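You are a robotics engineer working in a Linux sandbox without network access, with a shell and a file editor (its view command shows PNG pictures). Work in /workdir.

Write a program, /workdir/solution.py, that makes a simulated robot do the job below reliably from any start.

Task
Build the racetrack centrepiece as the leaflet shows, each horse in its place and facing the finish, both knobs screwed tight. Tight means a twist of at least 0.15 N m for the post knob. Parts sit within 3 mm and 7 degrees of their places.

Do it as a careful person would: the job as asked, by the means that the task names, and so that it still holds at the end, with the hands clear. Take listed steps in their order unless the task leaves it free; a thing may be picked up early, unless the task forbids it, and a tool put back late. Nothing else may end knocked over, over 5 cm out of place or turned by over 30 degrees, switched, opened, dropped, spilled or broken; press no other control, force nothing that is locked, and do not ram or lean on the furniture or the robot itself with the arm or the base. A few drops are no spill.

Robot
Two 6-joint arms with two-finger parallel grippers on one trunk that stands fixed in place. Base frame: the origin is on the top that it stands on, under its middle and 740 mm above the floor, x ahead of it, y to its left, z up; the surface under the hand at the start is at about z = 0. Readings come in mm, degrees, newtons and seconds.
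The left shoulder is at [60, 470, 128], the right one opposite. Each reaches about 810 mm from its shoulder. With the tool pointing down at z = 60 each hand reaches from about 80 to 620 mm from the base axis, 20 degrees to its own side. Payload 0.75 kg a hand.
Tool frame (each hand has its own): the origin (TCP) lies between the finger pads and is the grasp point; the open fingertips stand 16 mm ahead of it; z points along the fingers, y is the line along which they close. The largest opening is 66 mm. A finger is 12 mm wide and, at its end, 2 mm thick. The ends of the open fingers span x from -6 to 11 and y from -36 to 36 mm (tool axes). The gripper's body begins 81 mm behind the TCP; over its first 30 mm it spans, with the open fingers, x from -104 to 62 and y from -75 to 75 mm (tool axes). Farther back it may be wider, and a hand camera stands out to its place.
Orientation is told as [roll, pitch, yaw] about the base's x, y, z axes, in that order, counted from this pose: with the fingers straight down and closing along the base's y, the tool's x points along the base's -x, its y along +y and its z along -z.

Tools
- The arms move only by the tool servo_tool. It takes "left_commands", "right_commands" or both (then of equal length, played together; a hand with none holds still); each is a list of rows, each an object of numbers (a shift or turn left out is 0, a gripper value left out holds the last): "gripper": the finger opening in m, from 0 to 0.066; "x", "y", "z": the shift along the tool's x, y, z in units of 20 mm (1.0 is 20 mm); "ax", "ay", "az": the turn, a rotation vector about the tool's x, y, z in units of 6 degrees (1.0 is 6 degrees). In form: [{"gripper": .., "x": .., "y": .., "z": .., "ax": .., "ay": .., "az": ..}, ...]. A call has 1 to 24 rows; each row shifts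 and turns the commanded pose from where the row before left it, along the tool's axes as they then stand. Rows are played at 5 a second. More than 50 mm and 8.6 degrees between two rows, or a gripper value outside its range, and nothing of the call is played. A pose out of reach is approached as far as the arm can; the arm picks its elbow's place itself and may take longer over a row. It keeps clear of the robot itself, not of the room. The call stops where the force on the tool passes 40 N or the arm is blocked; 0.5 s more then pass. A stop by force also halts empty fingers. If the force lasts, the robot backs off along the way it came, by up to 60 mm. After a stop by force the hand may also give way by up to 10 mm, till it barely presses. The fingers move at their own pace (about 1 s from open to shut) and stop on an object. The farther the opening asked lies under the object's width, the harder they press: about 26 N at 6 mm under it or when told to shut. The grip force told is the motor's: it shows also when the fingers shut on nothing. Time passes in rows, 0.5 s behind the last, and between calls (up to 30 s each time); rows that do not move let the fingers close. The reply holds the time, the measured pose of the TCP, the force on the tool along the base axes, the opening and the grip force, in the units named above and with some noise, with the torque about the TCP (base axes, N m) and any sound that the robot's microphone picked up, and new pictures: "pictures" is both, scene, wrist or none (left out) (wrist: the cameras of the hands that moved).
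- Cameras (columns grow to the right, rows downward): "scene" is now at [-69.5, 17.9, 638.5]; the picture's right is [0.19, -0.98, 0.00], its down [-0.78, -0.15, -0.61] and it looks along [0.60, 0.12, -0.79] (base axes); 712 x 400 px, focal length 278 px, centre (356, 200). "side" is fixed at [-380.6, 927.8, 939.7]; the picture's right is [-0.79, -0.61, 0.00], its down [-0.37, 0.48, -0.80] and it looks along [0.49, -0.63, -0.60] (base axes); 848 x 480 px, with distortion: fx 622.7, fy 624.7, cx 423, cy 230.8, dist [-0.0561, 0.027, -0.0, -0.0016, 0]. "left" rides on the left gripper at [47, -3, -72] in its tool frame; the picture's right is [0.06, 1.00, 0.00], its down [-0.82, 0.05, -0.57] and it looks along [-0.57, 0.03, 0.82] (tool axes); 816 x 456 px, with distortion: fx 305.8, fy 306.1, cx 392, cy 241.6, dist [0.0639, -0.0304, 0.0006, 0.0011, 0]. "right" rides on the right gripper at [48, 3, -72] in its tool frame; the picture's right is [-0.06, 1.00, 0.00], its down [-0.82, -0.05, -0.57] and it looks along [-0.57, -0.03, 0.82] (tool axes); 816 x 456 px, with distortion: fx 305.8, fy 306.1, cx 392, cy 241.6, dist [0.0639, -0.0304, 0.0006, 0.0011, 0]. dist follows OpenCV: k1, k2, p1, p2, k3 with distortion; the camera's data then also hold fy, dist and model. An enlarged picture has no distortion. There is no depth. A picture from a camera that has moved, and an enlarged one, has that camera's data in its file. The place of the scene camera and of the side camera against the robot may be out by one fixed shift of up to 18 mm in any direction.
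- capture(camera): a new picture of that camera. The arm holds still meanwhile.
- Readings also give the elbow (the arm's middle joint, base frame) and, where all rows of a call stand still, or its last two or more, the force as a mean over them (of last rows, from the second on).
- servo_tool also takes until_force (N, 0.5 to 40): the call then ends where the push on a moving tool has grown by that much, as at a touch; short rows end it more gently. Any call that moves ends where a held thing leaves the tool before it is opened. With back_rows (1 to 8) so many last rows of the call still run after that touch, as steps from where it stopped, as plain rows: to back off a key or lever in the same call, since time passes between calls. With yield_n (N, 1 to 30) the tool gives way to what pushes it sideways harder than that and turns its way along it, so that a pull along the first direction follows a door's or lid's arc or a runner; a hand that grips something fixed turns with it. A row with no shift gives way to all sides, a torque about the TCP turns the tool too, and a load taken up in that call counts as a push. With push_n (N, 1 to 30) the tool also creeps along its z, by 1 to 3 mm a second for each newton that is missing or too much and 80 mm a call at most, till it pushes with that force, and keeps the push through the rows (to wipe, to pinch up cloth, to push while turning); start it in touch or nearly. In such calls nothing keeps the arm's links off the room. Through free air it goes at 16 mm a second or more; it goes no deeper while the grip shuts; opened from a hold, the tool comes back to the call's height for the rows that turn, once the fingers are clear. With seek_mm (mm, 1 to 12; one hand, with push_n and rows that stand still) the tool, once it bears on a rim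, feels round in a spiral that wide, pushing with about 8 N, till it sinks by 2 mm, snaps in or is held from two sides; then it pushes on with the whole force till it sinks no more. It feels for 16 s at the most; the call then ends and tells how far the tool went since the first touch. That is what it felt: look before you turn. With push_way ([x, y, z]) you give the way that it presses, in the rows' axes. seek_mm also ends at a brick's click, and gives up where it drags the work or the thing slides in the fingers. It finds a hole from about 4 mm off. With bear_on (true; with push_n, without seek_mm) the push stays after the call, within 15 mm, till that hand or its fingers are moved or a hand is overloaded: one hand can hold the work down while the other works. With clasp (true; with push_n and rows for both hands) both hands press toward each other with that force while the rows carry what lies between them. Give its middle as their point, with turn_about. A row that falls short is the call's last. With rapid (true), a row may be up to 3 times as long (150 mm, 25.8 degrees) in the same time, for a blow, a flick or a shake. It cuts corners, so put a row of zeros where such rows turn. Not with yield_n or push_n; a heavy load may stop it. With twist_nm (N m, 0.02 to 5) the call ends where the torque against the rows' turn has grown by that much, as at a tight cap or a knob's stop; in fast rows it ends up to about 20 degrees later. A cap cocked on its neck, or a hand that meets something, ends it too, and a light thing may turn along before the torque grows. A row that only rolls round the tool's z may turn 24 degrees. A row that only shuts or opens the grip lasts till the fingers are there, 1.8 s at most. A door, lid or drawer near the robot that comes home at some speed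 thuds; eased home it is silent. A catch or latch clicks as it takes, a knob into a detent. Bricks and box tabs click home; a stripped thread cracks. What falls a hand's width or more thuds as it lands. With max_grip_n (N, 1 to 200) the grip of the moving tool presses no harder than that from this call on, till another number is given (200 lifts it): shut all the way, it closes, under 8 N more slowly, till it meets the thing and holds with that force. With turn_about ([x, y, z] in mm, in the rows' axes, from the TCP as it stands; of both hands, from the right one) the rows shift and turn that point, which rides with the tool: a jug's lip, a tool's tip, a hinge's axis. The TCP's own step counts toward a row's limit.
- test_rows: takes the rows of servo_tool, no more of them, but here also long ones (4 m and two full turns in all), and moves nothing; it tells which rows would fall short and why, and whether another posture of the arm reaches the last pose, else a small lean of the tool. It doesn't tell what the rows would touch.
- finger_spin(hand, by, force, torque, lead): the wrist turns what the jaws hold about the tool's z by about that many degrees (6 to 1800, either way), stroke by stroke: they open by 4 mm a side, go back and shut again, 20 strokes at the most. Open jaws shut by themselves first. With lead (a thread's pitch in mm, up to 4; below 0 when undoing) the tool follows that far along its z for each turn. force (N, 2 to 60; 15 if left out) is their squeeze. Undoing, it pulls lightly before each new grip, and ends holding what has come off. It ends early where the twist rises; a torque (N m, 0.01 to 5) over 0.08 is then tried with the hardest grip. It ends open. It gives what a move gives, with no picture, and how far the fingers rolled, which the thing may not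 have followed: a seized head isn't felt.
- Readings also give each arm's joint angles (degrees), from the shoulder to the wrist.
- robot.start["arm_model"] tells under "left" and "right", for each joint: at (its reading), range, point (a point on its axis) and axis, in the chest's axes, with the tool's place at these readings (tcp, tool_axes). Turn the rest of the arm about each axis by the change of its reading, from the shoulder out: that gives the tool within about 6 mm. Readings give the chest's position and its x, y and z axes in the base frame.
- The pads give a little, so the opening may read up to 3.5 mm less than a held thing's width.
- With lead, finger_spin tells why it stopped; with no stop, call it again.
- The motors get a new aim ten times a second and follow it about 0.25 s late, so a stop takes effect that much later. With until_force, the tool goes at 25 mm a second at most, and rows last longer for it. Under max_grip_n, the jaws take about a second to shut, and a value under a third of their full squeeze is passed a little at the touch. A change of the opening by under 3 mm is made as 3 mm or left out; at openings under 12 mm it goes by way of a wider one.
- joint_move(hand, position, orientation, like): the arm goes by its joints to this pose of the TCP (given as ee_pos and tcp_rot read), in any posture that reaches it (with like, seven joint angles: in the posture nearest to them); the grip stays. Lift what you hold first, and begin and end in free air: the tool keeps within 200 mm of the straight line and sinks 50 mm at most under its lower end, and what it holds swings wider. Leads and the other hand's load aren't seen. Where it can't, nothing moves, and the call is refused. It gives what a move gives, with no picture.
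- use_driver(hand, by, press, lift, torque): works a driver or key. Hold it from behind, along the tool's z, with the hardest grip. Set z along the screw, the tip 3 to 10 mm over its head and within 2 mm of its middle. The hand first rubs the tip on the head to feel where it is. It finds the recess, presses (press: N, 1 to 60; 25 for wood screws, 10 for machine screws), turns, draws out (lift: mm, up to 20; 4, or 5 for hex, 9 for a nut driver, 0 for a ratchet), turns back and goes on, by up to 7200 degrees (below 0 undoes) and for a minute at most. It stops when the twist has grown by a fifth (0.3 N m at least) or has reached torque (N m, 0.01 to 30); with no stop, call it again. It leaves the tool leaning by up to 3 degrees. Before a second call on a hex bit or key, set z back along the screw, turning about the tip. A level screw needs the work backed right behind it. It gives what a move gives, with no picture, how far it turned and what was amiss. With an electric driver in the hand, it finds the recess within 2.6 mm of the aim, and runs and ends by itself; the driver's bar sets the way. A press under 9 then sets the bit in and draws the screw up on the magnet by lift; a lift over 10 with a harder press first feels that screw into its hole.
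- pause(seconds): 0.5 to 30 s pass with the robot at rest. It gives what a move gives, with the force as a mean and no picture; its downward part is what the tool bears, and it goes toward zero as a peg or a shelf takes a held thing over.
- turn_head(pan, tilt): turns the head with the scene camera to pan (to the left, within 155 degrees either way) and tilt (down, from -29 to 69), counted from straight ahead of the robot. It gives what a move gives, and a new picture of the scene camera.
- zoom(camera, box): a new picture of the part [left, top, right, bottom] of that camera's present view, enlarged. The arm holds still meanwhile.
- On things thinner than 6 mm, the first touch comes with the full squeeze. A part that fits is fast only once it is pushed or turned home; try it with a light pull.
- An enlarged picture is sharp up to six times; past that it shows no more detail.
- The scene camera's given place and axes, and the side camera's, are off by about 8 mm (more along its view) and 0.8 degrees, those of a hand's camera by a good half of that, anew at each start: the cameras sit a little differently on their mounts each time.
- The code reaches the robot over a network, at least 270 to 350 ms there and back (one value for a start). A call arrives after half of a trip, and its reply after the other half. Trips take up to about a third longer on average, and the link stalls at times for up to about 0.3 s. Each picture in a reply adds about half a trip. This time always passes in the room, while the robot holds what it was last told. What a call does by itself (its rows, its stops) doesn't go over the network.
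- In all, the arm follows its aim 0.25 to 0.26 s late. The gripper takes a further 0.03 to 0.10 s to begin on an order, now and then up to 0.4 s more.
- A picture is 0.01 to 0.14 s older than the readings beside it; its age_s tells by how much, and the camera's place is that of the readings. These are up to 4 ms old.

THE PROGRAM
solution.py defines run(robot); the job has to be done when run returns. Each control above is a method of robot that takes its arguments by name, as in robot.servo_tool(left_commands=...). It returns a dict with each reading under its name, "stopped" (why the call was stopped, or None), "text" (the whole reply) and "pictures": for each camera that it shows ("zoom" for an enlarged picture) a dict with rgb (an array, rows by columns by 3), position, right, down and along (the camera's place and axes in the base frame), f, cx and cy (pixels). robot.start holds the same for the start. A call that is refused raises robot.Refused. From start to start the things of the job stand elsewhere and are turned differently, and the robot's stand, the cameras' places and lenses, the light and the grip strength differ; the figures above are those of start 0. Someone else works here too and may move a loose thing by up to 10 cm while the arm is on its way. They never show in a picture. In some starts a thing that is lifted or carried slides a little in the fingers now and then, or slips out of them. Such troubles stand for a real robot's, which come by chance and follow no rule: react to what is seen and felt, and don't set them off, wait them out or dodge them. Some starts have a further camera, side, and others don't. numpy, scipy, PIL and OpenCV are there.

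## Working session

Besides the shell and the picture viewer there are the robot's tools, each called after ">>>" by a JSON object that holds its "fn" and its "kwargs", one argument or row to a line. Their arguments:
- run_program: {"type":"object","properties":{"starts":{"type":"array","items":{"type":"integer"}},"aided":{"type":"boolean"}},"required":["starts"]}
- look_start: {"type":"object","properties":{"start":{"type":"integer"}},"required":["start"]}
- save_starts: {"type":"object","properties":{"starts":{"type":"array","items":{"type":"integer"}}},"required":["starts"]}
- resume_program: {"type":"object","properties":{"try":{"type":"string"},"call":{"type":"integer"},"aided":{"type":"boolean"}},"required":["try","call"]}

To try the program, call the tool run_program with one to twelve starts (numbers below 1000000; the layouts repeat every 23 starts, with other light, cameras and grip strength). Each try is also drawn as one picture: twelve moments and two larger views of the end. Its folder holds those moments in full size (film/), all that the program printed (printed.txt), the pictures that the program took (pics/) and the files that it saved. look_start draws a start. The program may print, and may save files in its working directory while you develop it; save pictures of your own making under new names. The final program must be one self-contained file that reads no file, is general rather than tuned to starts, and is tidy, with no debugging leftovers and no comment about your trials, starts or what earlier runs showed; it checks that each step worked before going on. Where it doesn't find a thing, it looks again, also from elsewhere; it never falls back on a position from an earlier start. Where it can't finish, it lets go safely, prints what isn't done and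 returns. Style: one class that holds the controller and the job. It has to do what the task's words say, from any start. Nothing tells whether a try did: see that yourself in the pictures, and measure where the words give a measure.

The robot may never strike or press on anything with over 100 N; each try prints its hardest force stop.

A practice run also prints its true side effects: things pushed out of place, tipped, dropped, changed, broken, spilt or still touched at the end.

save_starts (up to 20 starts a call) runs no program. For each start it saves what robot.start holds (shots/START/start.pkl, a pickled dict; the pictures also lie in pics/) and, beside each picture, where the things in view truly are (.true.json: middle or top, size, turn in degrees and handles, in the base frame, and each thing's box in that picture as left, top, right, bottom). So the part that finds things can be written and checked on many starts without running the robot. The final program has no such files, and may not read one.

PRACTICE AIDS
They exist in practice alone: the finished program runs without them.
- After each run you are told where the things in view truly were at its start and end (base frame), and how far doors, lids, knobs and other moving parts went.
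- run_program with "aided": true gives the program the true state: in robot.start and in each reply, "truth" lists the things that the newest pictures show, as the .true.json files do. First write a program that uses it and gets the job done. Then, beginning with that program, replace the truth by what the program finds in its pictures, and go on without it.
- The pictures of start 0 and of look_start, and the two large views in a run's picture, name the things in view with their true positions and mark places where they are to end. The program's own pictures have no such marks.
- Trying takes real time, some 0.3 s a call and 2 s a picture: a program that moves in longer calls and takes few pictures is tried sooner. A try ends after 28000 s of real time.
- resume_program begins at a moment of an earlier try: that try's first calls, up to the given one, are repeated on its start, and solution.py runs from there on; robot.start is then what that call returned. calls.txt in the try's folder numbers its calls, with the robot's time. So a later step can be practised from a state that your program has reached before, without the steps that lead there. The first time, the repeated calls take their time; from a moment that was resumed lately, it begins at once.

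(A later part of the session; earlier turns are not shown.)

```bash
cd /workdir && cat src/00_head.py src/70_job.py src/99_run.py
```

```text
"""Builds the racetrack centrepiece with two soft arms."""
from functools import cache
from itertools import product
from types import SimpleNamespace as Record

import cv2
import numpy as np
from numpy.linalg import inv, norm
from scipy.optimize import least_squares
from scipy.spatial import ConvexHull
from scipy.spatial.transform import Rotation

HANDS = ("left", "right")
CAMERAS = ("scene", *HANDS)
OTHER = {"left": "right", "right": "left"}
TOOL_DOWN = np.diag([-1.0, 1.0, -1.0])
TOOL_ON_WRIST = np.array([[0.0, 0.0, 1.0], [0.0, 1.0, 0.0], [-1.0, 0.0, 0.0]])
JOINTS = [0, 1, 3, 4, 5, 6]
STIFFNESS = np.array([3.0, 3.0, 6.3, 1.3, 2.4, 1.0])  # N m a degree
WIDEST = 66.0
FINGERTIPS = 16.0
APPROACH = 55.0
HOVER = 12.0
SHOVE = 45.0
STATION_COST = 4.0
HANDOVER_COST = 4.5
ASKEW_COST = 9.0
MOST_MOVES, MOST_MISHAPS = 160, 30
HANDOVER_SLACK = 10.0
# A knob's thread: how high over its seat it begins, and its pitch.
THREAD = 6.6
PITCH = 1.0
# How high over its seat the banner meets the studs' plain shanks, which are thicker than their threads.
SHANK = 26.0
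KNOB_OPENING = 37.0
# Twists that the wrist reads, its own friction included: a knob meets its seat, is tight, is well tight.
SEATING, TIGHT, WELL_TIGHT = 0.1, 0.2, 0.255
# Clearances: fingers to floors and to things, palm and links to floors and to things, the arm to itself.
LEAST_ROOM = np.array([1.5, 1.5, 8.0, 8.0, 3.0])
AMPLE_ROOM = np.array([0.0, 2.5, 8.0, 14.0, 3.0])
GOOD_ROOM = np.array([4.5, 7.0, 25.0, 25.0, 14.0])

# Ways in which a part may have shifted between the fingers: along the tool's x and z, and about its y.
SLIPS = np.array([(x, 0, z, 0, swing, 0) for swing in (0, -12, 12) for x, z in ((0, 0), (-7, 0), (7, 0), (0, -7), (0, 7))])

# Board frame: origin on the top face midway between the two post sockets,
# x along the track towards the finish, y towards the infield.
BOARD_HEIGHT = 20.0
TRAY_HEIGHT = 18.0
PEG = 11.0
BOARD_X = (-310.0, 50.0)
BOARD_Y = (-108.0, 150.0)
TRACK_Y = 72.0
WORK_X = (-730.0, 570.0)
WORK_Y = (-410.0, 390.0)
HOLES = np.array([
    (-230, 126), (-150, 126), (-70, 126), (-283, 85), (-193, 85), (-148, 85), (-58, 85),
    (-177, 53), (-143, 53), (-272, 18), (-238, 18), (-82, -17), (-48, -17), (-202, -52),
    (-168, -52), (-283, -85), (-193, -85), (-148, -85), (-58, -85), (0, 85), (0, -85)], float)
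HOLES = np.c_[HOLES, np.zeros(len(HOLES))]
TABLE_COLOUR = np.array([1.055, 1.0, 0.89])
# Where the thick upright strokes of the word FINISH stand along the banner.
STEMS = np.array([-40.5, -24.3, 5.5, 29.7, 40.5])


class Trouble(Exception):
    """A step did not work out; lost names a part whose pose can no longer be trusted, weight counts as mishaps."""

    def __init__(self, message, lost=None, weight=1):
        super().__init__(message)
        self.lost, self.weight = lost, weight


    # ------------------------------------------------------------ the job

    def holder(self):
        return next((hand for hand in HANDS if self.arm[hand].held), None)

    def part_at(self, step):
        return next((part for part in self.parts if part.step == step), None)

    def unfinished(self):
        return [step for step in STEPS if not self.part_at(step) or step[0] == "knob" and not self.part_at(step).tight]

    @staticmethod
    def forget(part):
        vars(part).update(last=part.last if part.pose is None else part.pose, pose=None, plugged=False, step=None, tight=False)

    def sits(self, part, step, slack=2.0):
        """Whether a part's known pose is a step's place."""
        place = self.place_of(step)
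        off = min(amount(inv(self.pose_of(place) @ part.kind.symmetry) @ part.pose), key=norm)
        return (part.name == step[0] and norm(off[:2]) < 2 + slack and -5 < off[2] < slack + THREAD * place.screwed
                and norm(off[3:5]) < 4 + slack and abs(off[5]) < 6 + slack)

    def fetch(self, step):
        """Takes up the handiest loose part for a step; one that was lost is looked for first."""
        loose = [part for part in self.parts if part.name == step[0] and part.step is None]
        lost = [part for part in loose if part.pose is None]
        if len(lost) == len(loose) or any(part.last is not None for part in lost):
            part = max(lost, key=lambda part: part.last is not None)
            try:
                self.locate(part)
            finally:
                part.last = None
            return
        loose = [part for part in loose if part.pose is not None]
        for part in loose:
            if self.sits(part, step):
                print("  SITS already")  #D
                vars(part).update(step=step, plugged=True, pose=self.pose_of(self.place_of(step)) if step[0] != "knob" else part.pose)
                return
        plans = [self.plan_pick(part, self.place_of(step)) for part in loose]
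        plan = min(filter(None, plans), key=lambda plan: plan.cost - 100 * self.on_board(plan.part), default=None)
        part = plan.part if plan else loose[0]
        misses = sum(norm((tool - part.pose)[:3, 3]) < part.kind.shape.radius + 10 for _, tool in self.failed)
        if (plan is None or misses > 3) and part.examined and self.depth_of(part) < 4 and (shove := self.plan_shove(part)):
            print(f"[{self.ncall}] SHOVE", shove.hand, amount(shove.start), (shove.end - shove.start)[:3, 3])  #D
            self.shove(part, shove)
            plan = None
        if plan is None:
            raise Trouble(f"no {step[0]} can be taken", lost=part)
        print(f"[{self.ncall}] PICK {step[0]} {plan.hand} slant {angle_between(plan.tool[:3, 2], (0, 0, -1)):.0f} width {plan.width} skew {amount(plan.skew)[3]:.0f} cost {plan.cost:.1f} at", plan.part.pose[:3, 3], "t", self.reading["t"])  #D
        self.park(OTHER[plan.hand])
        self.pick(plan)

    def on_board(self, part):
        return depth_in(BOARD, carry(inv(self.board) @ part.pose, part.kind.shape.corners)).min() < 10

    def advance(self, step):
        """Makes the next move towards a step."""
        goal, hand = self.place_of(step), self.holder()
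        if hand is None:
            if self.part_at(step):
                self.tighten(self.part_at(step), goal)
                self.tamp(next(part for part in self.parts if part.name == "banner"))
            else:
                self.fetch(step)
            return
        part = self.arm[hand].held.part
        self.park(OTHER[hand])
        move = self.plan_carry(hand, goal) if part.name == step[0] and not self.part_at(step) else None
        if move is None:
            self.lay_down(hand)
            return
        print(f"[{self.ncall}] MOVE {hand} cost {move.cost:.1f}", "handover" if move.place is None else "goal" if move.place is goal else move.place.pose[:3, 3], "t", self.reading["t"])  #D
        if move.place is None:
            self.hand_over(hand, move)
        else:
            self.put(hand, move.place, move.twist)
            part.step = step if move.place is goal else None

    def inspect(self):
        """Looks from three sides whether all that was built still stands; what does not is forgotten."""
        for hand in HANDS:
            self.park(hand)
        self.follow_board()
        built = [part for part in self.parts if part.step]
        if built:
            corners = np.concatenate([carry(part.pose, part.kind.shape.corners) for part in built])
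            views = [self.zoom(camera, corners) for camera in CAMERAS]
            for part in built:
                fits = [fit_shape(part.kind.shape, part.pose, [(view, self.screens(view, [part]))], (2, 2, 2, 0, 0, 0))
                        for view in views]
                print("  stands", part.name, *["%.2f/%.2f" % (fit.score, fit.share) for fit in fits])  #D
                if sum(fit.score * fit.share for fit in fits) <= 0.45 * sum(fit.share for fit in fits):
                    self.forget(part)

    def build(self):
        """Works through the leaflet's steps, always on the first that is not done, and looks the work over after any mishap."""
        doubtful, mishaps = False, 0
        for _ in range(MOST_MOVES):
            try:
                if doubtful or not self.unfinished():
                    doubtful = False
                    self.inspect()
                if not self.unfinished() or mishaps > MOST_MISHAPS:
                    return
                self.advance(self.unfinished()[0])
                self.progress()  #D
            except Trouble as trouble:
                print(f"[{self.ncall}] TROUBLE", trouble)  #D
                doubtful, mishaps = True, mishaps + trouble.weight
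                if trouble.lost:
                    self.forget(trouble.lost)

    def prepare(self):
        """Finds the board, calibrates on it and finds the parts; tells whether that worked."""
        try:
            for hand in HANDS:
                self.wake(hand)
            self.find_board()
            for hand in HANDS:
                self.calibrate(hand)
            for camera in CAMERAS:
                self.balance(camera)
            self.survey()
        except Trouble as trouble:
            print("Could not begin:", trouble)
            return False
        return True

    def withdraw(self):
        """Leaves both hands empty and clear of the work."""
        for hand in 2 * sorted(HANDS, key=lambda hand: self.arm[hand].held is None):
            try:
                if self.arm[hand].held:
                    self.lay_down(hand)
                self.park(hand)
            except Trouble as trouble:
                print("While clearing the hands:", trouble)

    def work(self):
        if any(self.prepare() for _ in range(3)):
            self.build()
            self.withdraw()
        for name, place, _ in self.unfinished():
            print(f"Not done: the {name} at {place[:2]} on the board")


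def run(robot):
    Builder(robot).work()
```

```bash
cd /workdir && sed -n 300,430p runs/034_start66/log.txt | cut -c1-200
```

```text
  [292] OFF miss 0.68 height 8.78 [ 0.31 -0.36  8.78 -1.02 -0.14  0.3 ]
  press 11 20 [ -0.89   0.45 -10.17] [-4.6, 1.3, 9.7]
  error 0.52 [(60, 0.85), (45, 0.3), (135, 0.43)] [ 1.79  0.78  0.86  0.22  0.01 -0.19] [0.18 0.24 0.24]
  error 0.66 [(121, 0.58), (40, 0.91), (129, 0.78), (202, 0.53)] [-0.37  0.26  0.95  0.04  0.05 -0.08] [0.15 0.18 0.73]
  error 0.66 [(109, 0.68), (19, 0.98), (130, 0.64), (167, 0.65)] [ 1.22 -0.34  0.98  0.11  0.08 -0.2 ] [0.11 0.29 0.89]
  held 0.60 [(110, 0.28), (61, 0.79), (112, 0.78)] [-1.06  0.18 -0.94 -0.47  0.24  0.08] [0.22 0.14 0.14 0.86 1.01 0.94]
  [297] OFF miss 0.82 height 0.27 [-0.59 -0.41  0.27 -0.64  0.2   0.69]
  error 0.58 [(84, 0.66), (67, 0.42), (30, 0.56), (173, 0.58)] [-1.47 -0.3  -1.04 -0.07  0.13  0.11] [0.28 0.31 0.38]
  error 0.63 [(139, 0.52), (40, 0.92), (129, 0.77), (202, 0.53)] [-0.37  0.27  1.07  0.01  0.05 -0.1 ] [0.15 0.17 0.73]
  error 0.66 [(116, 0.68), (19, 0.98), (130, 0.62), (166, 0.68)] [ 1.21 -0.36  1.16  0.08  0.07 -0.27] [0.11 0.28 0.88]
  put 0.59 [(145, 0.53), (109, 0.69), (142, 0.58)] [-0.05  0.29 -0.24 -0.48  0.94 -0.03]
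CHECKPOINT s9 call 302 t 479.1
[302] PICK bush right slant 15 width 29 skew 0 cost 0.6 at [ 407.06 -465.56   12.08] t 479.1
  look bush 0.78 1.00 [ 0.4  -0.25  0.47  0.    0.    0.  ]
  search 0.78 [ 0. -0.  1.  0.  0.  0.] []
  settle [ 0.02  0.02 -0.12] 0.03
  grip 27.5 of 29
  held 0.76 [(124, 0.75)] [-0.32  0.14 -0.21  0.56 -0.32  0.01] [0.56 0.18 0.75 0.8  1.49 0.98]
[311] MOVE right cost 0.3 goal t 498.6
  board 0.76 [0.16 0.12 0.   0.   0.   0.02]
  error 0.79 [(53, 0.6), (35, 0.88), (194, 0.86)] [-0.32  0.42 -0.65 -0.1  -0.14  0.07] [0.17 0.23 0.25]
  error 0.67 [(146, 0.56), (77, 0.95), (196, 0.62)] [ 0.01  0.21  1.03  0.1  -0.04 -0.13] [0.18 0.16 0.78]
  error 0.69 [(94, 0.45), (76, 0.94), (172, 0.68)] [-0.5  -0.55  0.78 -0.05  0.12  0.03] [0.14 0.27 0.91]
  held 0.67 [(121, 0.73), (30, 0.73), (103, 0.64)] [-0.79  0.03  1.61 -0.3   0.98  0.13] [0.17 0.18 0.21 0.73 0.61 0.97]
  [317] OFF miss 0.12 height 21.69 [ 0.16 -0.33 21.69  1.18  0.29  0.14]
  settle [ 0.   -0.19  0.02] 0.19
  dip [0.66 0.18 9.63] [-4.4, -5.1, 5.9]
  error 0.72 [(43, 0.55), (9, 0.71), (175, 0.76)] [-0.1   0.07 -0.4  -0.09 -0.24  0.12] [0.19 0.27 0.26]
  error 0.66 [(135, 0.61), (59, 0.93), (184, 0.6)] [ 0.08  0.18  1.07  0.1  -0.03 -0.13] [0.19 0.17 0.78]
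  error 0.66 [(87, 0.44), (59, 0.94), (170, 0.66)] [-0.49 -0.58  0.74 -0.08  0.12  0.05] [0.15 0.28 0.91]
  held 0.69 [(123, 0.72), (23, 0.91), (98, 0.64)] [-0.16 -0.09  0.19 -0.1   1.52  0.11] [0.19 0.19 0.22 0.75 0.62 0.97]
  [322] OFF miss 0.51 height 9.21 [ 0.38  0.13  9.21  1.17  0.3  -0.15]
  press 11 20 [-1.08 -0.4  -7.78] [-3.9, -5.0, 10.9]
  error 0.70 [(40, 0.57), (151, 0.72)] [-0.01  0.06 -0.48 -0.11 -0.15  0.1 ] [0.22 0.27 0.43]
  error 0.67 [(126, 0.65), (59, 0.92), (175, 0.59)] [ 0.04  0.18  0.97  0.1  -0.03 -0.13] [0.19 0.17 0.78]
  error 0.66 [(79, 0.41), (57, 0.94), (170, 0.65)] [-0.54 -0.43  0.59 -0.15  0.11  0.07] [0.15 0.28 0.91]
  held 0.61 [(123, 0.59), (8, 0.93), (84, 0.6)] [-0.51  0.01  0.16 -0.17  0.3   0.  ] [0.21 0.2  0.23 0.8  0.8  0.97]
  [327] OFF miss 1.17 height 1.57 [-0.19  0.81  1.57  1.51  0.96  0.14]
  press 15 20 [ -3.42  -1.39 -18.41] [-5.1, -5.9, 11.0]
  error 0.81 [(27, 0.9), (15, 0.95), (118, 0.79)] [-0.34 -0.06  0.27  0.02  0.02  0.11] [0.2  0.22 0.46]
  error 0.69 [(122, 0.68), (59, 0.92), (113, 0.6)] [ 0.16  0.3   0.65  0.03 -0.03 -0.07] [0.19 0.17 0.79]
  error 0.64 [(83, 0.37), (53, 0.93), (121, 0.64)] [-0.95 -0.37  0.54 -0.06  0.2   0.02] [0.16 0.29 0.92]
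  held 0.41 [(36, 0.42)] [ 9.09 -0.6   1.18  0.13  0.63 -0.07] [1.45 0.41 2.11 1.98 3.84 1.  ]
  held 0.42 [(37, 0.45), (6, 0.34)] [-2.42 -0.73  3.9   0.12  0.69 -0.  ] [0.43 0.4  0.63 1.97 3.77 1.  ]
  [332] OFF miss 14.59 height -20.96 [ -8.53  10.91 -20.99   2.41   3.17   0.39]
  settle [ -9.53  -2.53 -26.51] 9.87
  settle [ -9.54  -2.52 -26.51] 9.87
  settle [ -7.8   -1.15 -26.18] 7.89
  settle [ -7.6   -1.05 -26.08] 7.68
  dip [ -8.04  -2.35 -16.96] [7.0, 10.7, -9.9]
  error 0.55 [(33, 0.36), (14, 0.45), (130, 0.69)] [ 4.11  0.91  1.04 -0.05  0.06  0.23] [0.22 0.22 0.48]
  error 0.66 [(122, 0.67), (63, 0.89), (124, 0.59)] [-0.87 -5.22  0.21  0.03 -0.11 -0.55] [0.19 0.17 0.79]
  error 0.58 [(99, 0.4), (42, 0.86), (138, 0.58)] [ 3.54  2.32  0.44 -0.05  0.6  -0.33] [0.15 0.29 0.92]
  held 0.33 [(51, 0.35)] [-0.02 -0.35  0.53  0.04  0.7  -0.05] [0.9  0.35 1.38 1.97 3.81 0.99]
  [342] OFF miss 13.80 height -18.13 [ -7.76  10.6  -18.16   2.21   2.6   -0.1 ]
  settle [ -8.92  -0.5  -21.37] 8.93
  settle [ -7.26  -0.16 -18.83] 7.26
  settle [ -6.01   0.5  -19.77] 6.03
  settle [ -6.51  -0.2  -20.04] 6.52
  dip [ -6.62  -1.26 -11.84] [6.9, 11.1, -8.4]
  error 0.23 [(21, 0.09), (113, 0.29)] [-0.07  0.7   0.13 -0.07  0.01  0.39] [0.32 0.53 0.63]
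  error 0.24 [(125, 0.15), (67, 0.15), (170, 0.37)] [-2.6  -1.36 -0.63 -0.1   0.07  0.05] [0.26 0.2  0.89]
  error 0.24 [(91, 0.22), (70, 0.19), (178, 0.26)] [-4.49  5.38 -0.07  0.07 -0.03 -0.17] [0.19 0.33 0.94]
[353] TROUBLE the board is not where it was
STOP 354 servo_tool stopped in row 6 (right hand): the arm was blocked; the commanded pose is now the measured one
[355] TROUBLE the right arm was stopped on its way
STOP 356 servo_tool stopped in row 6 (right hand): the arm was blocked; the commanded pose is now the measured one
[357] TROUBLE the right arm was stopped on its way
STOP 358 servo_tool stopped in row 6 (right hand): the arm was blocked; the commanded pose is now the measured one
[359] TROUBLE the right arm was stopped on its way
  board 0.08 [-0.66  3.13  0.    0.    0.    0.2 ]
  stands purple horse 0.85/0.92 0.56/0.90 0.11/0.64
  stands yellow horse 0.80/0.72 0.67/0.94 0.04/0.95
  stands blue horse 0.84/0.92 0.62/0.78 0.00/0.00
  stands red horse 0.83/0.91 0.77/0.78 0.31/1.00
  stands fence 0.71/0.93 0.70/0.83 0.05/0.77
  stands fence 0.66/0.92 0.76/0.68 0.10/0.33
  stands fence 0.64/0.75 0.60/0.50 0.00/0.00
  stands fence 0.64/0.87 0.61/0.87 0.00/0.00
  stands bush 0.69/0.73 0.74/0.69 0.00/0.00
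[369] MOVE right cost 0.4 goal t 584.7
  board 0.80 [0.05 0.05 0.   0.   0.   0.01]
  error 0.78 [(57, 0.65), (32, 0.89), (135, 0.88)] [-0.76  0.42 -0.52 -0.05 -0.22 -0.11] [0.25 0.42 0.46]
  error 0.55 [(153, 0.49), (61, 0.94), (285, 0.46)] [ 0.57  0.35  1.3   0.02  0.   -0.13] [0.4  0.16 0.83]
  error 0.60 [(155, 0.69), (35, 0.85), (163, 0.43)] [-0.62  1.42 -0.06 -0.16  0.78  0.82] [0.16 0.25 0.96]
  held 0.19 [(85, 0.22), (55, 0.26), (109, 0.13)] [ -5.2    1.07  -8.09   0.07 -10.72   0.12] [0.23 0.31 0.33 1.11 0.89 0.98]
  held 0.19 [(81, 0.23), (56, 0.26), (112, 0.13)] [-0.04  0.24 -0.03  0.26  0.1   0.01] [0.22 0.29 0.3  1.08 0.88 0.99]
  [375] OFF miss 10.04 height 31.50 [ 4.79 -6.61 31.29 -9.02 -5.2  -0.23]
  settle [-0.14  0.51 -0.3 ] 0.53
  dip [-0.71 -0.38  5.69] [0.1, -0.1, 2.0]
  error 0.78 [(43, 0.61), (99, 0.95)] [-0.88  0.42 -0.56 -0.05 -0.08 -0.02] [0.23 0.54 0.68]
  error 0.56 [(145, 0.54), (54, 0.93), (285, 0.46)] [ 0.53  0.3   1.15 -0.02 -0.04 -0.06] [0.4  0.16 0.82]
  error 0.54 [(138, 0.46), (35, 0.85), (154, 0.55)] [-1.1   0.5   0.97 -0.02  0.14 -0.04] [0.18 0.27 0.96]
  held 0.23 [(79, 0.25), (39, 0.15), (62, 0.23)] [-1.01 -0.11 -0.06 -0.14 -4.    0.02] [0.19 0.29 0.34 1.13 0.99 0.99]
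  [381] OFF miss 2.65 height 5.89 [ 0.71 -1.73  5.86 -3.53 -2.18 -0.06]
  press 11 20 [-3.9  -1.26 -9.75] [-1.1, -2.0, -1.0]
  error 0.76 [(36, 0.56), (73, 0.96)] [-0.62  0.01 -0.6  -0.04 -0.09 -0.1 ] [0.18 0.34 0.72]
  error 0.57 [(130, 0.58), (54, 0.93), (285, 0.47)] [ 0.57  0.31  1.27  0.06 -0.01 -0.12] [0.4  0.16 0.82]
  error 0.54 [(137, 0.46), (36, 0.86), (154, 0.55)] [-1.19  0.54  0.94  0.03  0.14 -0.05] [0.18 0.27 0.96]
  held 0.45 [(49, 0.33), (8, 0.43), (34, 0.59)] [  0.1    0.45  -0.1   -0.   -10.86   0.03] [0.21 0.36 0.49 1.92 1.23 0.99]
  held 0.45 [(49, 0.35), (8, 0.41), (34, 0.57)] [-0.05  0.29  0.04  0.16  0.26  0.01] [0.22 0.36 0.49 1.92 1.23 0.99]
  [387] OFF miss 0.40 height -5.37 [-0.55  1.89 -5.54 -8.73 -4.63  0.11]
  error 0.79 [(78, 0.58), (193, 0.95)] [-0.88  0.08 -0.47 -0.12 -0.14 -0.09] [0.14 0.29 0.58]
  error 0.56 [(152, 0.5), (54, 0.94), (285, 0.47)] [ 0.42  0.32  1.16 -0.01  0.03 -0.11] [0.39 0.16 0.8 ]
  error 0.61 [(152, 0.67), (36, 0.83), (159, 0.5)] [-0.71  1.26  0.1  -0.18  0.73  0.82] [0.16 0.25 0.96]
  put 0.17 [(131, 0.26), (90, 0.09), (104, 0.09)] [-1.11  2.05 -1.18  1.67  0.62  0.16]
[392] TROUBLE the bush does not sit
  board 0.78 [-0.01 -0.01  0.    0.    0.    0.  ]
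  stands purple horse 0.85/0.92 0.61/0.93 0.60/0.94
  stands yellow horse 0.81/0.72 0.65/0.90 0.56/0.97
  stands blue horse 0.85/0.92 0.65/0.75 0.61/0.96
  stands red horse 0.83/0.91 0.75/0.74 0.73/0.95
  stands fence 0.71/0.93 0.71/0.81 0.57/0.72
  stands fence 0.66/0.92 0.76/0.69 0.54/0.84
  stands fence 0.66/0.75 0.64/0.48 0.73/0.93
  stands fence 0.64/0.87 0.60/0.87 0.73/0.81
  stands bush 0.70/0.73 0.77/0.69 0.74/0.89
  board 0.79 [-0.01  0.    0.    0.    0.    0.  ]
  tray [-156.69  -10.47    0.      0.      0.     -5.49]
  tray [ 0.16 -1.57  0.    0.    0.   -0.1 ]
[409] LOCATE bush t 622.5
  leads 0.30/0.66 [ 467. -109.   34.] 0.20/0.61 [ 437. -236.   34.] 0.10/0.46 [298. -54.  34.]
  leads 0.30/0.66 [ 467. -109.   34.] 0.20/0.61 [ 437. -236.   34.] 0.10/0.46 [298. -54.  34.]
  [412] lead [500.04 -90.69  34.49] 0.04 0.61
  examined 0.17 [0.55 0.43 0.42 0.11 0.  ] [517.22 -98.57  59.48   9.56 159.74  -1.69]
  [425] lead [ 461.81 -235.69   46.97] 0.14 0.89
  examined 0.74 [0.82 0.76 0.65 0.72 0.  ] [ 481.48 -263.01   31.57  109.88   15.15 -126.4 ]
[431] PICK bush right slant 8 width 23 skew 0 cost 11.4 at [ 481.48 -263.01   31.57] t 690.6
  look bush 0.83 0.92 [-0.25  0.05  0.1  -0.47 -0.    0.07]
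  search 0.84 [-1.  0.  0. -0. -0.  0.] []
  settle [-0.39  0.64 -0.88] 0.75
```

```bash
cd /workdir && cat src/60_move.py
```

```text
    # ------------------------------------------------------------ taking a part

    def opening_for(self, hand, part, tool, width):
        """As wide an opening round a part as the things next to it allow."""
        world = self.world(hand, [part], other_parked=True)
        joints = self.inverse(hand, np.array([tool, tool @ shift(z=-15)]))
        rooms = [self.clearances(hand, world, joints, width + extra)[:, 1].min() for extra in (24, 20, 16, 12)]
        return min(width + 24 - 4 * int(np.argmax(np.minimum(rooms, 5) - 0.1 * np.arange(4))), WIDEST)

    def look_at(self, part, view):
        """Brings a resting part's pose up to date from a fresh view; tells whether it is still there."""
        fit = self.fit_resting(part.kind, part.pose, [(view, self.screens(view, [part]))], 3.5, passes=4)
        print(f"  look {part.name} {fit.score:.2f} {fit.share:.2f}", amount(inv(part.pose) @ fit.pose))  #D
        if fit.score < 0.6 or part.kind.round or part.pose[2, 2] < 0.99:
            fit = self.search(part.kind, view, carry(part.pose, part.kind.centre), without=[part], guesses=[fit.pose])[0]
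            rivals = [rival for name in {other.name for other in self.lookalikes(part) if not part.examined}
                      for rival in self.search(KINDS[name], view, fit.centre, 15, [part])]
            print("  search %.2f" % fit.score, amount(inv(part.pose) @ fit.pose).round(), [round(rival.score, 2) for rival in rivals])  #D
            least = {"gold": 0.45 if part.examined else 0.58, "white": 0.33}.get(part.kind.paint, 0.45)
            if fit.score < least or any(rival.score > fit.score for rival in rivals):
                return False
        part.pose = fit.pose
        return True

    def settle_on(self, hand, tool, spots, tolerance, tries):
        """Nudges the hand until spots in its frame stand, seen from above, where a tool frame has them."""
        for attempt in range(tries + 1):
            gap = carry(self.tool(hand), spots) - carry(tool, spots)
            miss, height = norm(gap[:, :2], axis=1).max(), gap[:, 2].mean()
            print("  settle", gap.mean(0), "%.2f" % miss)  #D
            if attempt == tries or (miss < tolerance and abs(height) < 2.5):
                return
            self.nudge(hand, tool)

    def close_on(self, hand, part, tool, width):
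        """Runs the open fingers in to a tool frame on a part and shuts them."""
        opening = self.opening(hand)
        above = tool @ shift(z=-0.55 * APPROACH)
        path = np.r_[self.line(hand, self.tool(hand), above), self.line(hand, above, tool)]
        self.swing(hand, *path, speed=14, spin=4, rest=1)
        if (inv(tool) @ self.tool(hand))[2, 3] < -5:
            self.back_off(hand)
            self.failed.append((hand, tool))
            raise Trouble(f"the fingers landed on the {part.name}", lost=part)
        self.settle_on(hand, tool, [(0, 0, 12)], 1.6, 2)
        slack = amount(inv(self.tool(hand)) @ tool) * (1, 0, 1, 0, 1, 0)
        self.grip(hand, 0)
        print("  grip %.1f of %.0f" % (self.opening(hand), width))  #D
        if not width - 6.5 < self.opening(hand) < width + 3:
            self.grip(hand, opening)
            self.back_off(hand)
            self.failed.append((hand, tool))
            raise Trouble(f"the {part.name} was missed", lost=part)
        self.arm[hand].held = Record(part=part, in_hand=motion(slack) @ inv(tool) @ part.pose, width=width, stood=False)
        self.forget(part)

    def pick(self, plan):
        """Takes a part as planned, unless a look at it shows that the plan no longer fits.

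        One that is wedged halfway into its seat is only gripped, as a pull would lift the board."""
        hand, part = plan.hand, plan.part
        grasp = inv(part.pose) @ plan.tool
        opening = self.opening_for(hand, part, plan.tool, plan.width)
        self.travel(hand, self.inverse(hand, plan.tool @ shift(z=-APPROACH)), opening)
        if not self.look_at(part, self.wrist_view(hand)):
            self.failed.append((hand, plan.tool))
            raise Trouble(f"the {part.name} is not where it was", lost=part)
        variants = part.pose @ part.kind.symmetry @ grasp
        changes = norm(amount(inv(plan.tool) @ variants), axis=1)
        tool = variants[changes.argmin()]
        level = shift(z=max(plan.tool[2, 3] - tool[2, 3], 0)) @ tool
        cost = self.hold_costs(hand, self.world(hand, [part]), level[None], np.array([plan.width]), plan.lift, 1.0)
        if changes.min() > 18 or np.isinf(cost[0]):
            self.failed.append((hand, plan.tool))
            return
        self.close_on(hand, part, tool, plan.width)
        held = self.arm[hand].held
        held.in_hand, held.stood = plan.skew @ held.in_hand, part.last[2, 2] > 0.99
        if not plan.wedged:
            self.glide(hand, shift(z=plan.lift + HOVER) @ tool)
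        self.fit_held(hand, [self.wrist_view(hand)])

    def shove(self, part, plan):
        """Slowly pushes a part that cannot be taken where it lies."""
        hand = plan.hand
        self.park(OTHER[hand])
        self.travel(hand, self.inverse(hand, plan.start @ shift(z=-APPROACH)), 0)
        self.glide(hand, plan.start, speed=10)
        self.glide(hand, plan.end, speed=2.5, rest=1)
        part.pose = plan.end @ inv(plan.start) @ part.pose
        self.glide(hand, blend(plan.end, plan.start, np.array([0.1]))[0], speed=5)
        self.back_off(hand)

    def hand_over(self, hand, move):
        """Passes the held part to the other hand, which takes it less deep if it has shut over the giving fingers."""
        held, other = self.arm[hand].held, OTHER[hand]
        part = held.part
        self.travel(hand, move.posture)
        self.fit_held(hand, [self.wrist_view(hand)])
        part.pose = self.tool(hand) @ held.in_hand
        try:
            self.travel(other, self.inverse(other, part.pose @ move.taker @ shift(z=-APPROACH)), move.width + HANDOVER_SLACK)
            view = self.wrist_view(other)
            self.check_hold(hand)
            looks = [(view, self.screens(view, [part]))]
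            fit = max((fit_shape(part.kind.shape, part.pose @ shift(*aside), looks, (3, 3, 3, 1.5, 1.5, 1.5), passes=4)
                       for aside in np.r_[np.zeros((1, 3)), 6 * np.eye(3), -6 * np.eye(3)]), key=lambda fit: fit.score)
            print("  taker %.2f" % fit.score, fit.scores, amount(inv(part.pose @ move.taker) @ fit.pose @ move.taker), fit.spread)  #D
            for back in (0, 2.5, 5):
                part.pose = fit.pose
                self.close_on(other, part, part.pose @ move.taker @ shift(z=-back), move.width)
                self.grip(hand, held.width + HANDOVER_SLACK)
                if self.opening(hand) > held.width + HANDOVER_SLACK - 3:
                    break
                self.grip(hand, 0)
                self.release(other, move.width + HANDOVER_SLACK)
            else:
                raise Trouble("the hands are in each other's way")
        finally:
            part.pose = None
        self.arm[hand].held = None
        self.back_off(hand, rest=1)
        self.check_hold(other)
        self.park(hand)
        self.fit_held(other, [self.wrist_view(other)])

    def back_off(self, hand, distance=APPROACH, **options):
        return self.glide(hand, self.tool(hand) @ shift(z=-distance), speed=18, **options)

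    # ------------------------------------------------------------ setting a part down

    def move_board(self, pose):
        for part in self.parts:
            if part.plugged:
                part.pose = pose @ inv(self.board) @ part.pose
        self.board = pose

    def follow_board(self):
        """Keeps up with the board, should it have been moved."""
        def best_fit(starts):
            view = self.zoom("scene", carry(self.board, BOARD.corners))
            looks, pivot, fits = [(view, self.screens(view))], shift(*carry(self.board, BOARD.middle)), []
            for pose in pivot @ motion(starts) @ inv(pivot) @ self.board:
                fit = fit_together([(GRASS, pose), (MOUTHS, pose)], looks, (4, 4, 0, 0, 0, 1), pivot, 4, 500)
                fits.append(Record(score=fit.score, pose=fit.move @ pose))
            return max(fits, key=lambda fit: fit.score)

        before, fit = self.board, best_fit(np.zeros((1, 6)))
        print("  board %.2f" % fit.score, amount(inv(self.board) @ fit.pose))  #D
        if fit.score < 0.5 and (guess := self.rough_board(self.scene_view(self.call("capture", camera="scene"), "scene"))) is not None:
            self.move_board(shift(z=before[2, 3] - guess[2, 3]) @ guess)
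            again = best_fit([(x, y, 0, 0, 0, yaw) for x, y, yaw in product((-15, 0, 15), (-15, 0, 15), (-4, 0, 4))])
            fit = max(fit, again, key=lambda fit: fit.score)
        self.move_board(fit.pose if fit.score > 0.4 else before)

    def view_error(self, view, place, far):
        """A fit of the things round a place, with the motion that takes the place to where a view finds it."""
        near = self.pose_of(place)[:3, 3]
        built = [part for part in self.parts if part.plugged and norm((part.pose[:3, 3] - near)[:2]) < 110]
        if place.screwed:
            marks, sway = [(part.kind.shape, part.pose) for part in built if part.name == "banner"], (2.5, 2.5, 1, 0.7, 0.7, 0.8)
        else:
            marks, sway = [(GRASS, self.board), (MOUTHS, self.board)], (1.5, 1.5, 1, 0.2, 0.2, 0.3)
            marks += [(part.kind.shape, part.pose) for part in built if part.name != "banner"]
        pivot = frame(view.pose[:3, :3] if far else np.eye(3), near)
        looks = [(view, self.screens(view))]
        fits = [fit_together(marks, looks, np.r_[(slack, slack, 1), sway[3:]] if far else sway, pivot, 4, 500)
                for slack in ((1.5, 4) if far else (0,))]
        fit = max(fits, key=lambda fit: fit.score); print("  error %.2f" % fit.score, fit.scores, amount(inv(pivot) @ fit.move @ pivot), fit.spread[:3])  #D
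        return max(fits, key=lambda fit: fit.score)

    def views_round(self, hand, points, place):
        """Views of some points from this hand, the head and the other hand, all tied to where this hand finds a place."""
        views = [self.wrist_view(hand)]
        if not place.plugged:
            return views, np.eye(4)
        far = [self.zoom(camera, points) for camera in ("scene", OTHER[hand])]
        own, *fits = [self.view_error(view, place, view is not views[0]) for view in views + far]
        if max(fit.score for fit in (own, *fits)) < 0.38:
            raise Trouble("the board is not where it was")
        error = own.move if own.score > 0.3 else np.eye(4)
        for view, fit in zip(far, fits):
            if fit.score > 0.3:
                view.pose = error @ inv(fit.move) @ view.pose
                views.append(view)
        return views, error

    def fit_held(self, hand, views):
        """Measures how the part sits in the fingers, between which it may have slid or swung."""
        held, tool = self.arm[hand].held, self.tool(hand)
        looks = [(view, self.screens(view, [held.part])) for view in views]
        shape, pivot = held.part.kind.shape, tool @ shift(z=10)

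        def best_fit(starts, handicaps=0.0):
            fits = [fit_shape(shape, pose, looks, (3, 1, 3, 2, 4, 1), pivot, passes=4) for pose in starts]
            return fits[np.argmax(np.array([fit.score for fit in fits]) - handicaps)]

        best = Record(pose=tool @ held.in_hand, score=-1.0)
        for _ in range(3):
            fit = best_fit(pivot @ motion(SLIPS) @ inv(pivot) @ best.pose, np.abs(SLIPS) @ (0.0015, 0, 0.0015, 0, 0.003, 0))
            slip = amount(inv(pivot) @ fit.pose @ inv(best.pose) @ pivot)
            print("  held %.2f" % fit.score, fit.scores, slip, fit.spread)  #D
            if fit.score > best.score + 0.08:
                best = fit
            if best is not fit or norm(slip) < 9:
                break
        if best.score < 0.62 and not held.part.kind.round:
            size = np.ptp(shape.corners, axis=0)
            slides = np.outer(np.arange(-0.5, 0.51, 8 / size.max()), size * (size == size.max()))
            fit = best_fit(best.pose @ frame(origin=slides))
            print("  slide %.2f" % fit.score, fit.scores, amount(inv(best.pose) @ fit.pose))  #D
            if fit.score > best.score + 0.2:
                best = fit
        pose = right_way_up(held.part.name, best.pose, looks)
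        held.in_hand = inv(tool) @ pose
        if pose is not best.pose:
            raise Trouble(f"the {held.part.name} is upside down")

    def sight(self, hand, place, twist):
        """Measures the held part afresh; gives the pose that it has to reach, as this hand finds it."""
        held = self.arm[hand].held
        part = held.part
        part.pose = self.tool(hand) @ held.in_hand
        points = np.concatenate([carry(pose, part.kind.shape.corners) for pose in (part.pose, self.pose_of(place))])
        try:
            views, error = self.views_round(hand, points, place)
        finally:
            part.pose = None
        self.check_hold(hand)
        self.fit_held(hand, views)
        seat = error @ self.pose_of(place)
        if place.screwed:
            screen = [(part.kind.shape, self.tool(hand) @ held.in_hand, 1.0)]
            looks = [(view, self.screens(view, self.parts) + screen) for view in views]
            stud = fit_shape(STUD, seat, looks, (0.7, 0.7, 0, 0, 0, 0), count=60)
            print("  stud %.2f" % stud.score, stud.scores, (stud.pose - seat)[:3, 3], stud.spread[:2])  #D
            seat = stud.pose
        return seat @ twist

    def feet_off(self, hand, target):
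        """How far the held part's feet are from a pose: the worst miss sideways, the least and the greatest height."""
        held = self.arm[hand].held
        gap = carry(self.tool(hand) @ held.in_hand, held.part.kind.feet) - carry(target, held.part.kind.feet)
        return norm(gap[:, :2], axis=1).max(), gap[:, 2].min(), gap[:, 2].max()

    def dip(self, hand, target, ledge, attempt):
        """Lines the held part up just over a height where it may catch and lowers it past; later attempts aim round about."""
        held = self.arm[hand].held
        aside = turn(2, 137.5 * attempt) @ (0.3 * np.sqrt(max(attempt - 1, 0)), 0, 0)
        above = shift(*aside[:2], ledge + 2.5) @ target @ inv(held.in_hand)
        if norm(amount(inv(self.tool(hand)) @ above)) > 16:
            self.glide(hand, shift(z=5) @ above, speed=8)
        self.nudge(hand, above)
        tolerance = {"post": 0.5, "knob": 0.5, "banner": 0.7}.get(held.part.name, 0.9)
        self.settle_on(hand, above, carry(held.in_hand, held.part.kind.feet), tolerance, 3)
        self.glide(hand, shift(z=-7) @ above, speed=3.5, rest=1)
        print("  dip", (self.tool(hand) @ held.in_hand - target)[:3, 3], self.reading[hand + "_force"])  #D

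    def bear_down(self, hand, tools, force):
        """Presses straight down while the tool goes through these frames, and eases off again."""
        path = self.inverse(hand, shift(z=-1) @ tools)
        levers = np.degrees(self.forward(hand, path[:, None] + np.eye(6)) - self.forward(hand, path)[:, None])[..., 2, 3] / 1000
        self.follow(hand, path - force * np.minimum(np.arange(1, len(path) + 1) / 3, 1)[:, None] * levers / STIFFNESS)
        print("  press", force, len(tools), (self.tool(hand) - tools[0])[:3, 3], self.reading[hand + "_force"])  #D
        self.nudge(hand, self.tool(hand))

    def press(self, hand, force, depth):
        """Presses the held part so much deeper, a round one with a turn to and fro where there is ample room."""
        held, tool = self.arm[hand].held, self.tool(hand)
        axis = shift(*(tool @ held.in_hand)[:3, 3])
        angles = 20 * np.r_[0, 0, 0, np.sin(np.linspace(0, 2 * np.pi, 17))] if held.part.kind.round else np.zeros(5)
        tools = round_about(axis, inv(axis) @ tool, angles)
        free = self.has_room(hand, held.part, shift(z=-depth) @ tools, held.width, AMPLE_ROOM)
        self.bear_down(hand, tools[free | (np.abs(angles) < 1)], force)

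    def tamp(self, part):
        """Presses on the middle of a part's top with shut fingers."""
        top = part.pose @ shift(z=part.kind.shape.corners[:, 2].max())
        attitudes = turn(2, np.arange(0, 360, 90))[:, None] @ turn(1, (0, -12, 12)) @ TOOL_DOWN
        tools = top @ frame(attitudes.reshape(-1, 3, 3)) @ shift(z=-FINGERTIPS)
        costs = np.array([self.hold_costs(hand, self.world(hand, [part], other_parked=True), tools, np.zeros(len(tools)), 0)
                          for hand in HANDS])
        if np.isinf(costs.min()):
            raise Trouble(f"no hand can press on the {part.name}")
        side, choice = np.unravel_index(costs.argmin(), costs.shape)
        hand, tool = HANDS[side], tools[choice]
        self.park(OTHER[hand])
        self.travel(hand, self.inverse(hand, tool @ shift(z=-APPROACH)), 0)
        self.glide(hand, shift(z=4) @ tool)
        self.settle_on(hand, shift(z=4) @ tool, [(0, 0, FINGERTIPS)], 1.5, 2)
        self.glide(hand, shift(z=-1) @ tool, speed=4, rest=1)
        self.bear_down(hand, np.array([tool] * 5), 8)
        self.back_off(hand, rest=1)

    def insert(self, hand, place, twist):
        """Brings the held part home into its seat, looking after each move at how it stands."""
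        held = self.arm[hand].held
        home = 1.2 + THREAD * place.screwed
        snug, planned = held.part.kind.snug, held.in_hand
        dips = pushes = 0
        while dips < 12:
            target = self.sight(hand, place, twist)
            miss, lowest, height = self.feet_off(hand, target)
            print("  [%d] OFF miss %.2f height %.2f" % (self.ncall, miss, height), amount(inv(target) @ self.tool(hand) @ held.in_hand))  #D
            entry = 0.4 if snug and miss < 1.2 and not pushes else 2
            outside = height > max(place.lift - entry, home) or miss > (6 if height < home else 3)
            if outside or held.part.name == "banner" and height > SHANK - 1.5:
                if norm(amount(inv(planned) @ held.in_hand)) > 20:
                    raise Trouble(f"the {held.part.name} has shifted in the fingers")
                if outside and lowest < place.lift + 2:
                    self.glide(hand, shift(z=place.lift + 4 - lowest) @ self.tool(hand), speed=6)
                self.dip(hand, target, place.lift if outside else SHANK, dips)
                dips, pushes = dips + 1, 0
            elif height < home or pushes == 4:
                return
            elif pushes or snug:
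                pushes += 1
                tool = target @ inv(held.in_hand)
                askew = angle_between((self.tool(hand) @ held.in_hand)[:3, 2], target[:3, 2]) > 4
                if snug and askew and self.has_room(hand, held.part, tool[None], held.width)[0]:
                    self.nudge(hand, shift(z=height) @ tool)
                self.press(hand, 4 * pushes + 7 * snug, height)
            else:
                pushes += 1
                self.glide(hand, shift(z=-2.5) @ target @ inv(held.in_hand), speed=5, rest=1)
                print("  push", (self.tool(hand) @ held.in_hand - target)[:3, 3], self.reading[hand + "_force"])  #D
        raise Trouble(f"the {held.part.name} does not go in")

    def release(self, hand, opening, distance=APPROACH):
        self.arm[hand].held = None
        self.grip(hand, opening)
        self.back_off(hand, distance, rest=1)

    def check_seat(self, hand, part, place, pose, tolerance):
        """Looks whether a part that a hand has just left stands in a pose."""
        part.pose = pose
        views, error = self.views_round(hand, carry(pose, part.kind.shape.corners), place)
        looks = [(view, self.screens(view, [part])) for view in views]
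        fit = fit_shape(part.kind.shape, error @ pose, looks, (1.5, 1.5, 2, 2, 2, 1.5), passes=4)
        off = amount(inv(error @ pose) @ fit.pose)
        print("  put %.2f" % fit.score, fit.scores, off)  #D
        if fit.score < 0.4 or (place.plugged and (norm(off[:2]) > 4 or off[2] > tolerance or norm(off[3:5]) > 6)):
            raise Trouble(f"the {part.name} does not sit", lost=part)
        part.plugged = place.plugged
        if part.name == "banner" and place.plugged:
            part.pose = inv(error) @ fit.pose

    def put(self, hand, place, twist):
        """Sets the held part at a place and checks that it sits there."""
        held = self.arm[hand].held
        part = held.part
        self.follow_board()
        above = self.inverse(hand, shift(z=place.lift + HOVER) @ self.pose_of(place) @ twist @ inv(held.in_hand))
        miss, _, height = self.feet_off(hand, self.pose_of(place) @ twist)
        if miss > 6 or height > place.lift:
            self.travel(hand, above)
        if place.plugged:
            try:
                self.insert(hand, place, twist)
            except Trouble:
                self.glide(hand, shift(z=self.forward(hand, above)[2, 3] - self.tool(hand)[2, 3]) @ self.tool(hand))
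                raise
        else:
            self.glide(hand, shift(z=-2) @ self.sight(hand, place, twist) @ inv(held.in_hand), speed=5, rest=1)
        if place.screwed:
            self.catch_thread(hand)
        opening = self.opening_for(hand, part, self.tool(hand), held.width) - 4
        self.release(hand, opening, 28 if place.screwed else APPROACH)
        self.check_seat(hand, part, place, shift(z=(THREAD - 0.5) * place.screwed) @ self.pose_of(place) @ twist, 2.2 + place.screwed)

    def lay_down(self, hand):
        """Lays the held part on a free spot of the table, as nearly as can be in a way in which it rests."""
        held = self.arm[hand].held
        part, kind = held.part, held.part.kind
        tilts = np.arange(-40, 41, 5)
        attitudes = turn(1, tilts) @ TOOL_DOWN @ held.in_hand[:3, :3]
        ups = (np.array(kind.rests)[:, None] @ kind.symmetry[:, :3, :3])[:, :, 2].reshape(-1, 3)
        attitude = attitudes[np.argmin(angle_between(attitudes[:, None, 2], ups).min(1) + np.abs(tilts) / 2)]
        tools = np.array([place.pose for place in self.table_spots(part, attitude, range(0, 360, 30))]) @ inv(held.in_hand)
        tools = shift(z=max(3 - carry(tools[0], fingers(held.width + 12).corners)[:, 2].min(), 0)) @ tools
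        costs = self.hold_costs(hand, self.world(hand), tools, np.full(len(tools), held.width), 0, 0.7)
        if np.isinf(costs.min()):
            raise Trouble(f"there is no room to lay the {part.name} down")
        tool = tools[costs.argmin()]
        print(f"[{self.ncall}] LAY DOWN", hand, amount(tool))  #D
        self.travel(hand, self.inverse(hand, shift(z=HOVER) @ tool))
        self.glide(hand, tool, speed=5, rest=1)
        part.last = tool @ held.in_hand
        self.release(hand, held.width + 20)
```

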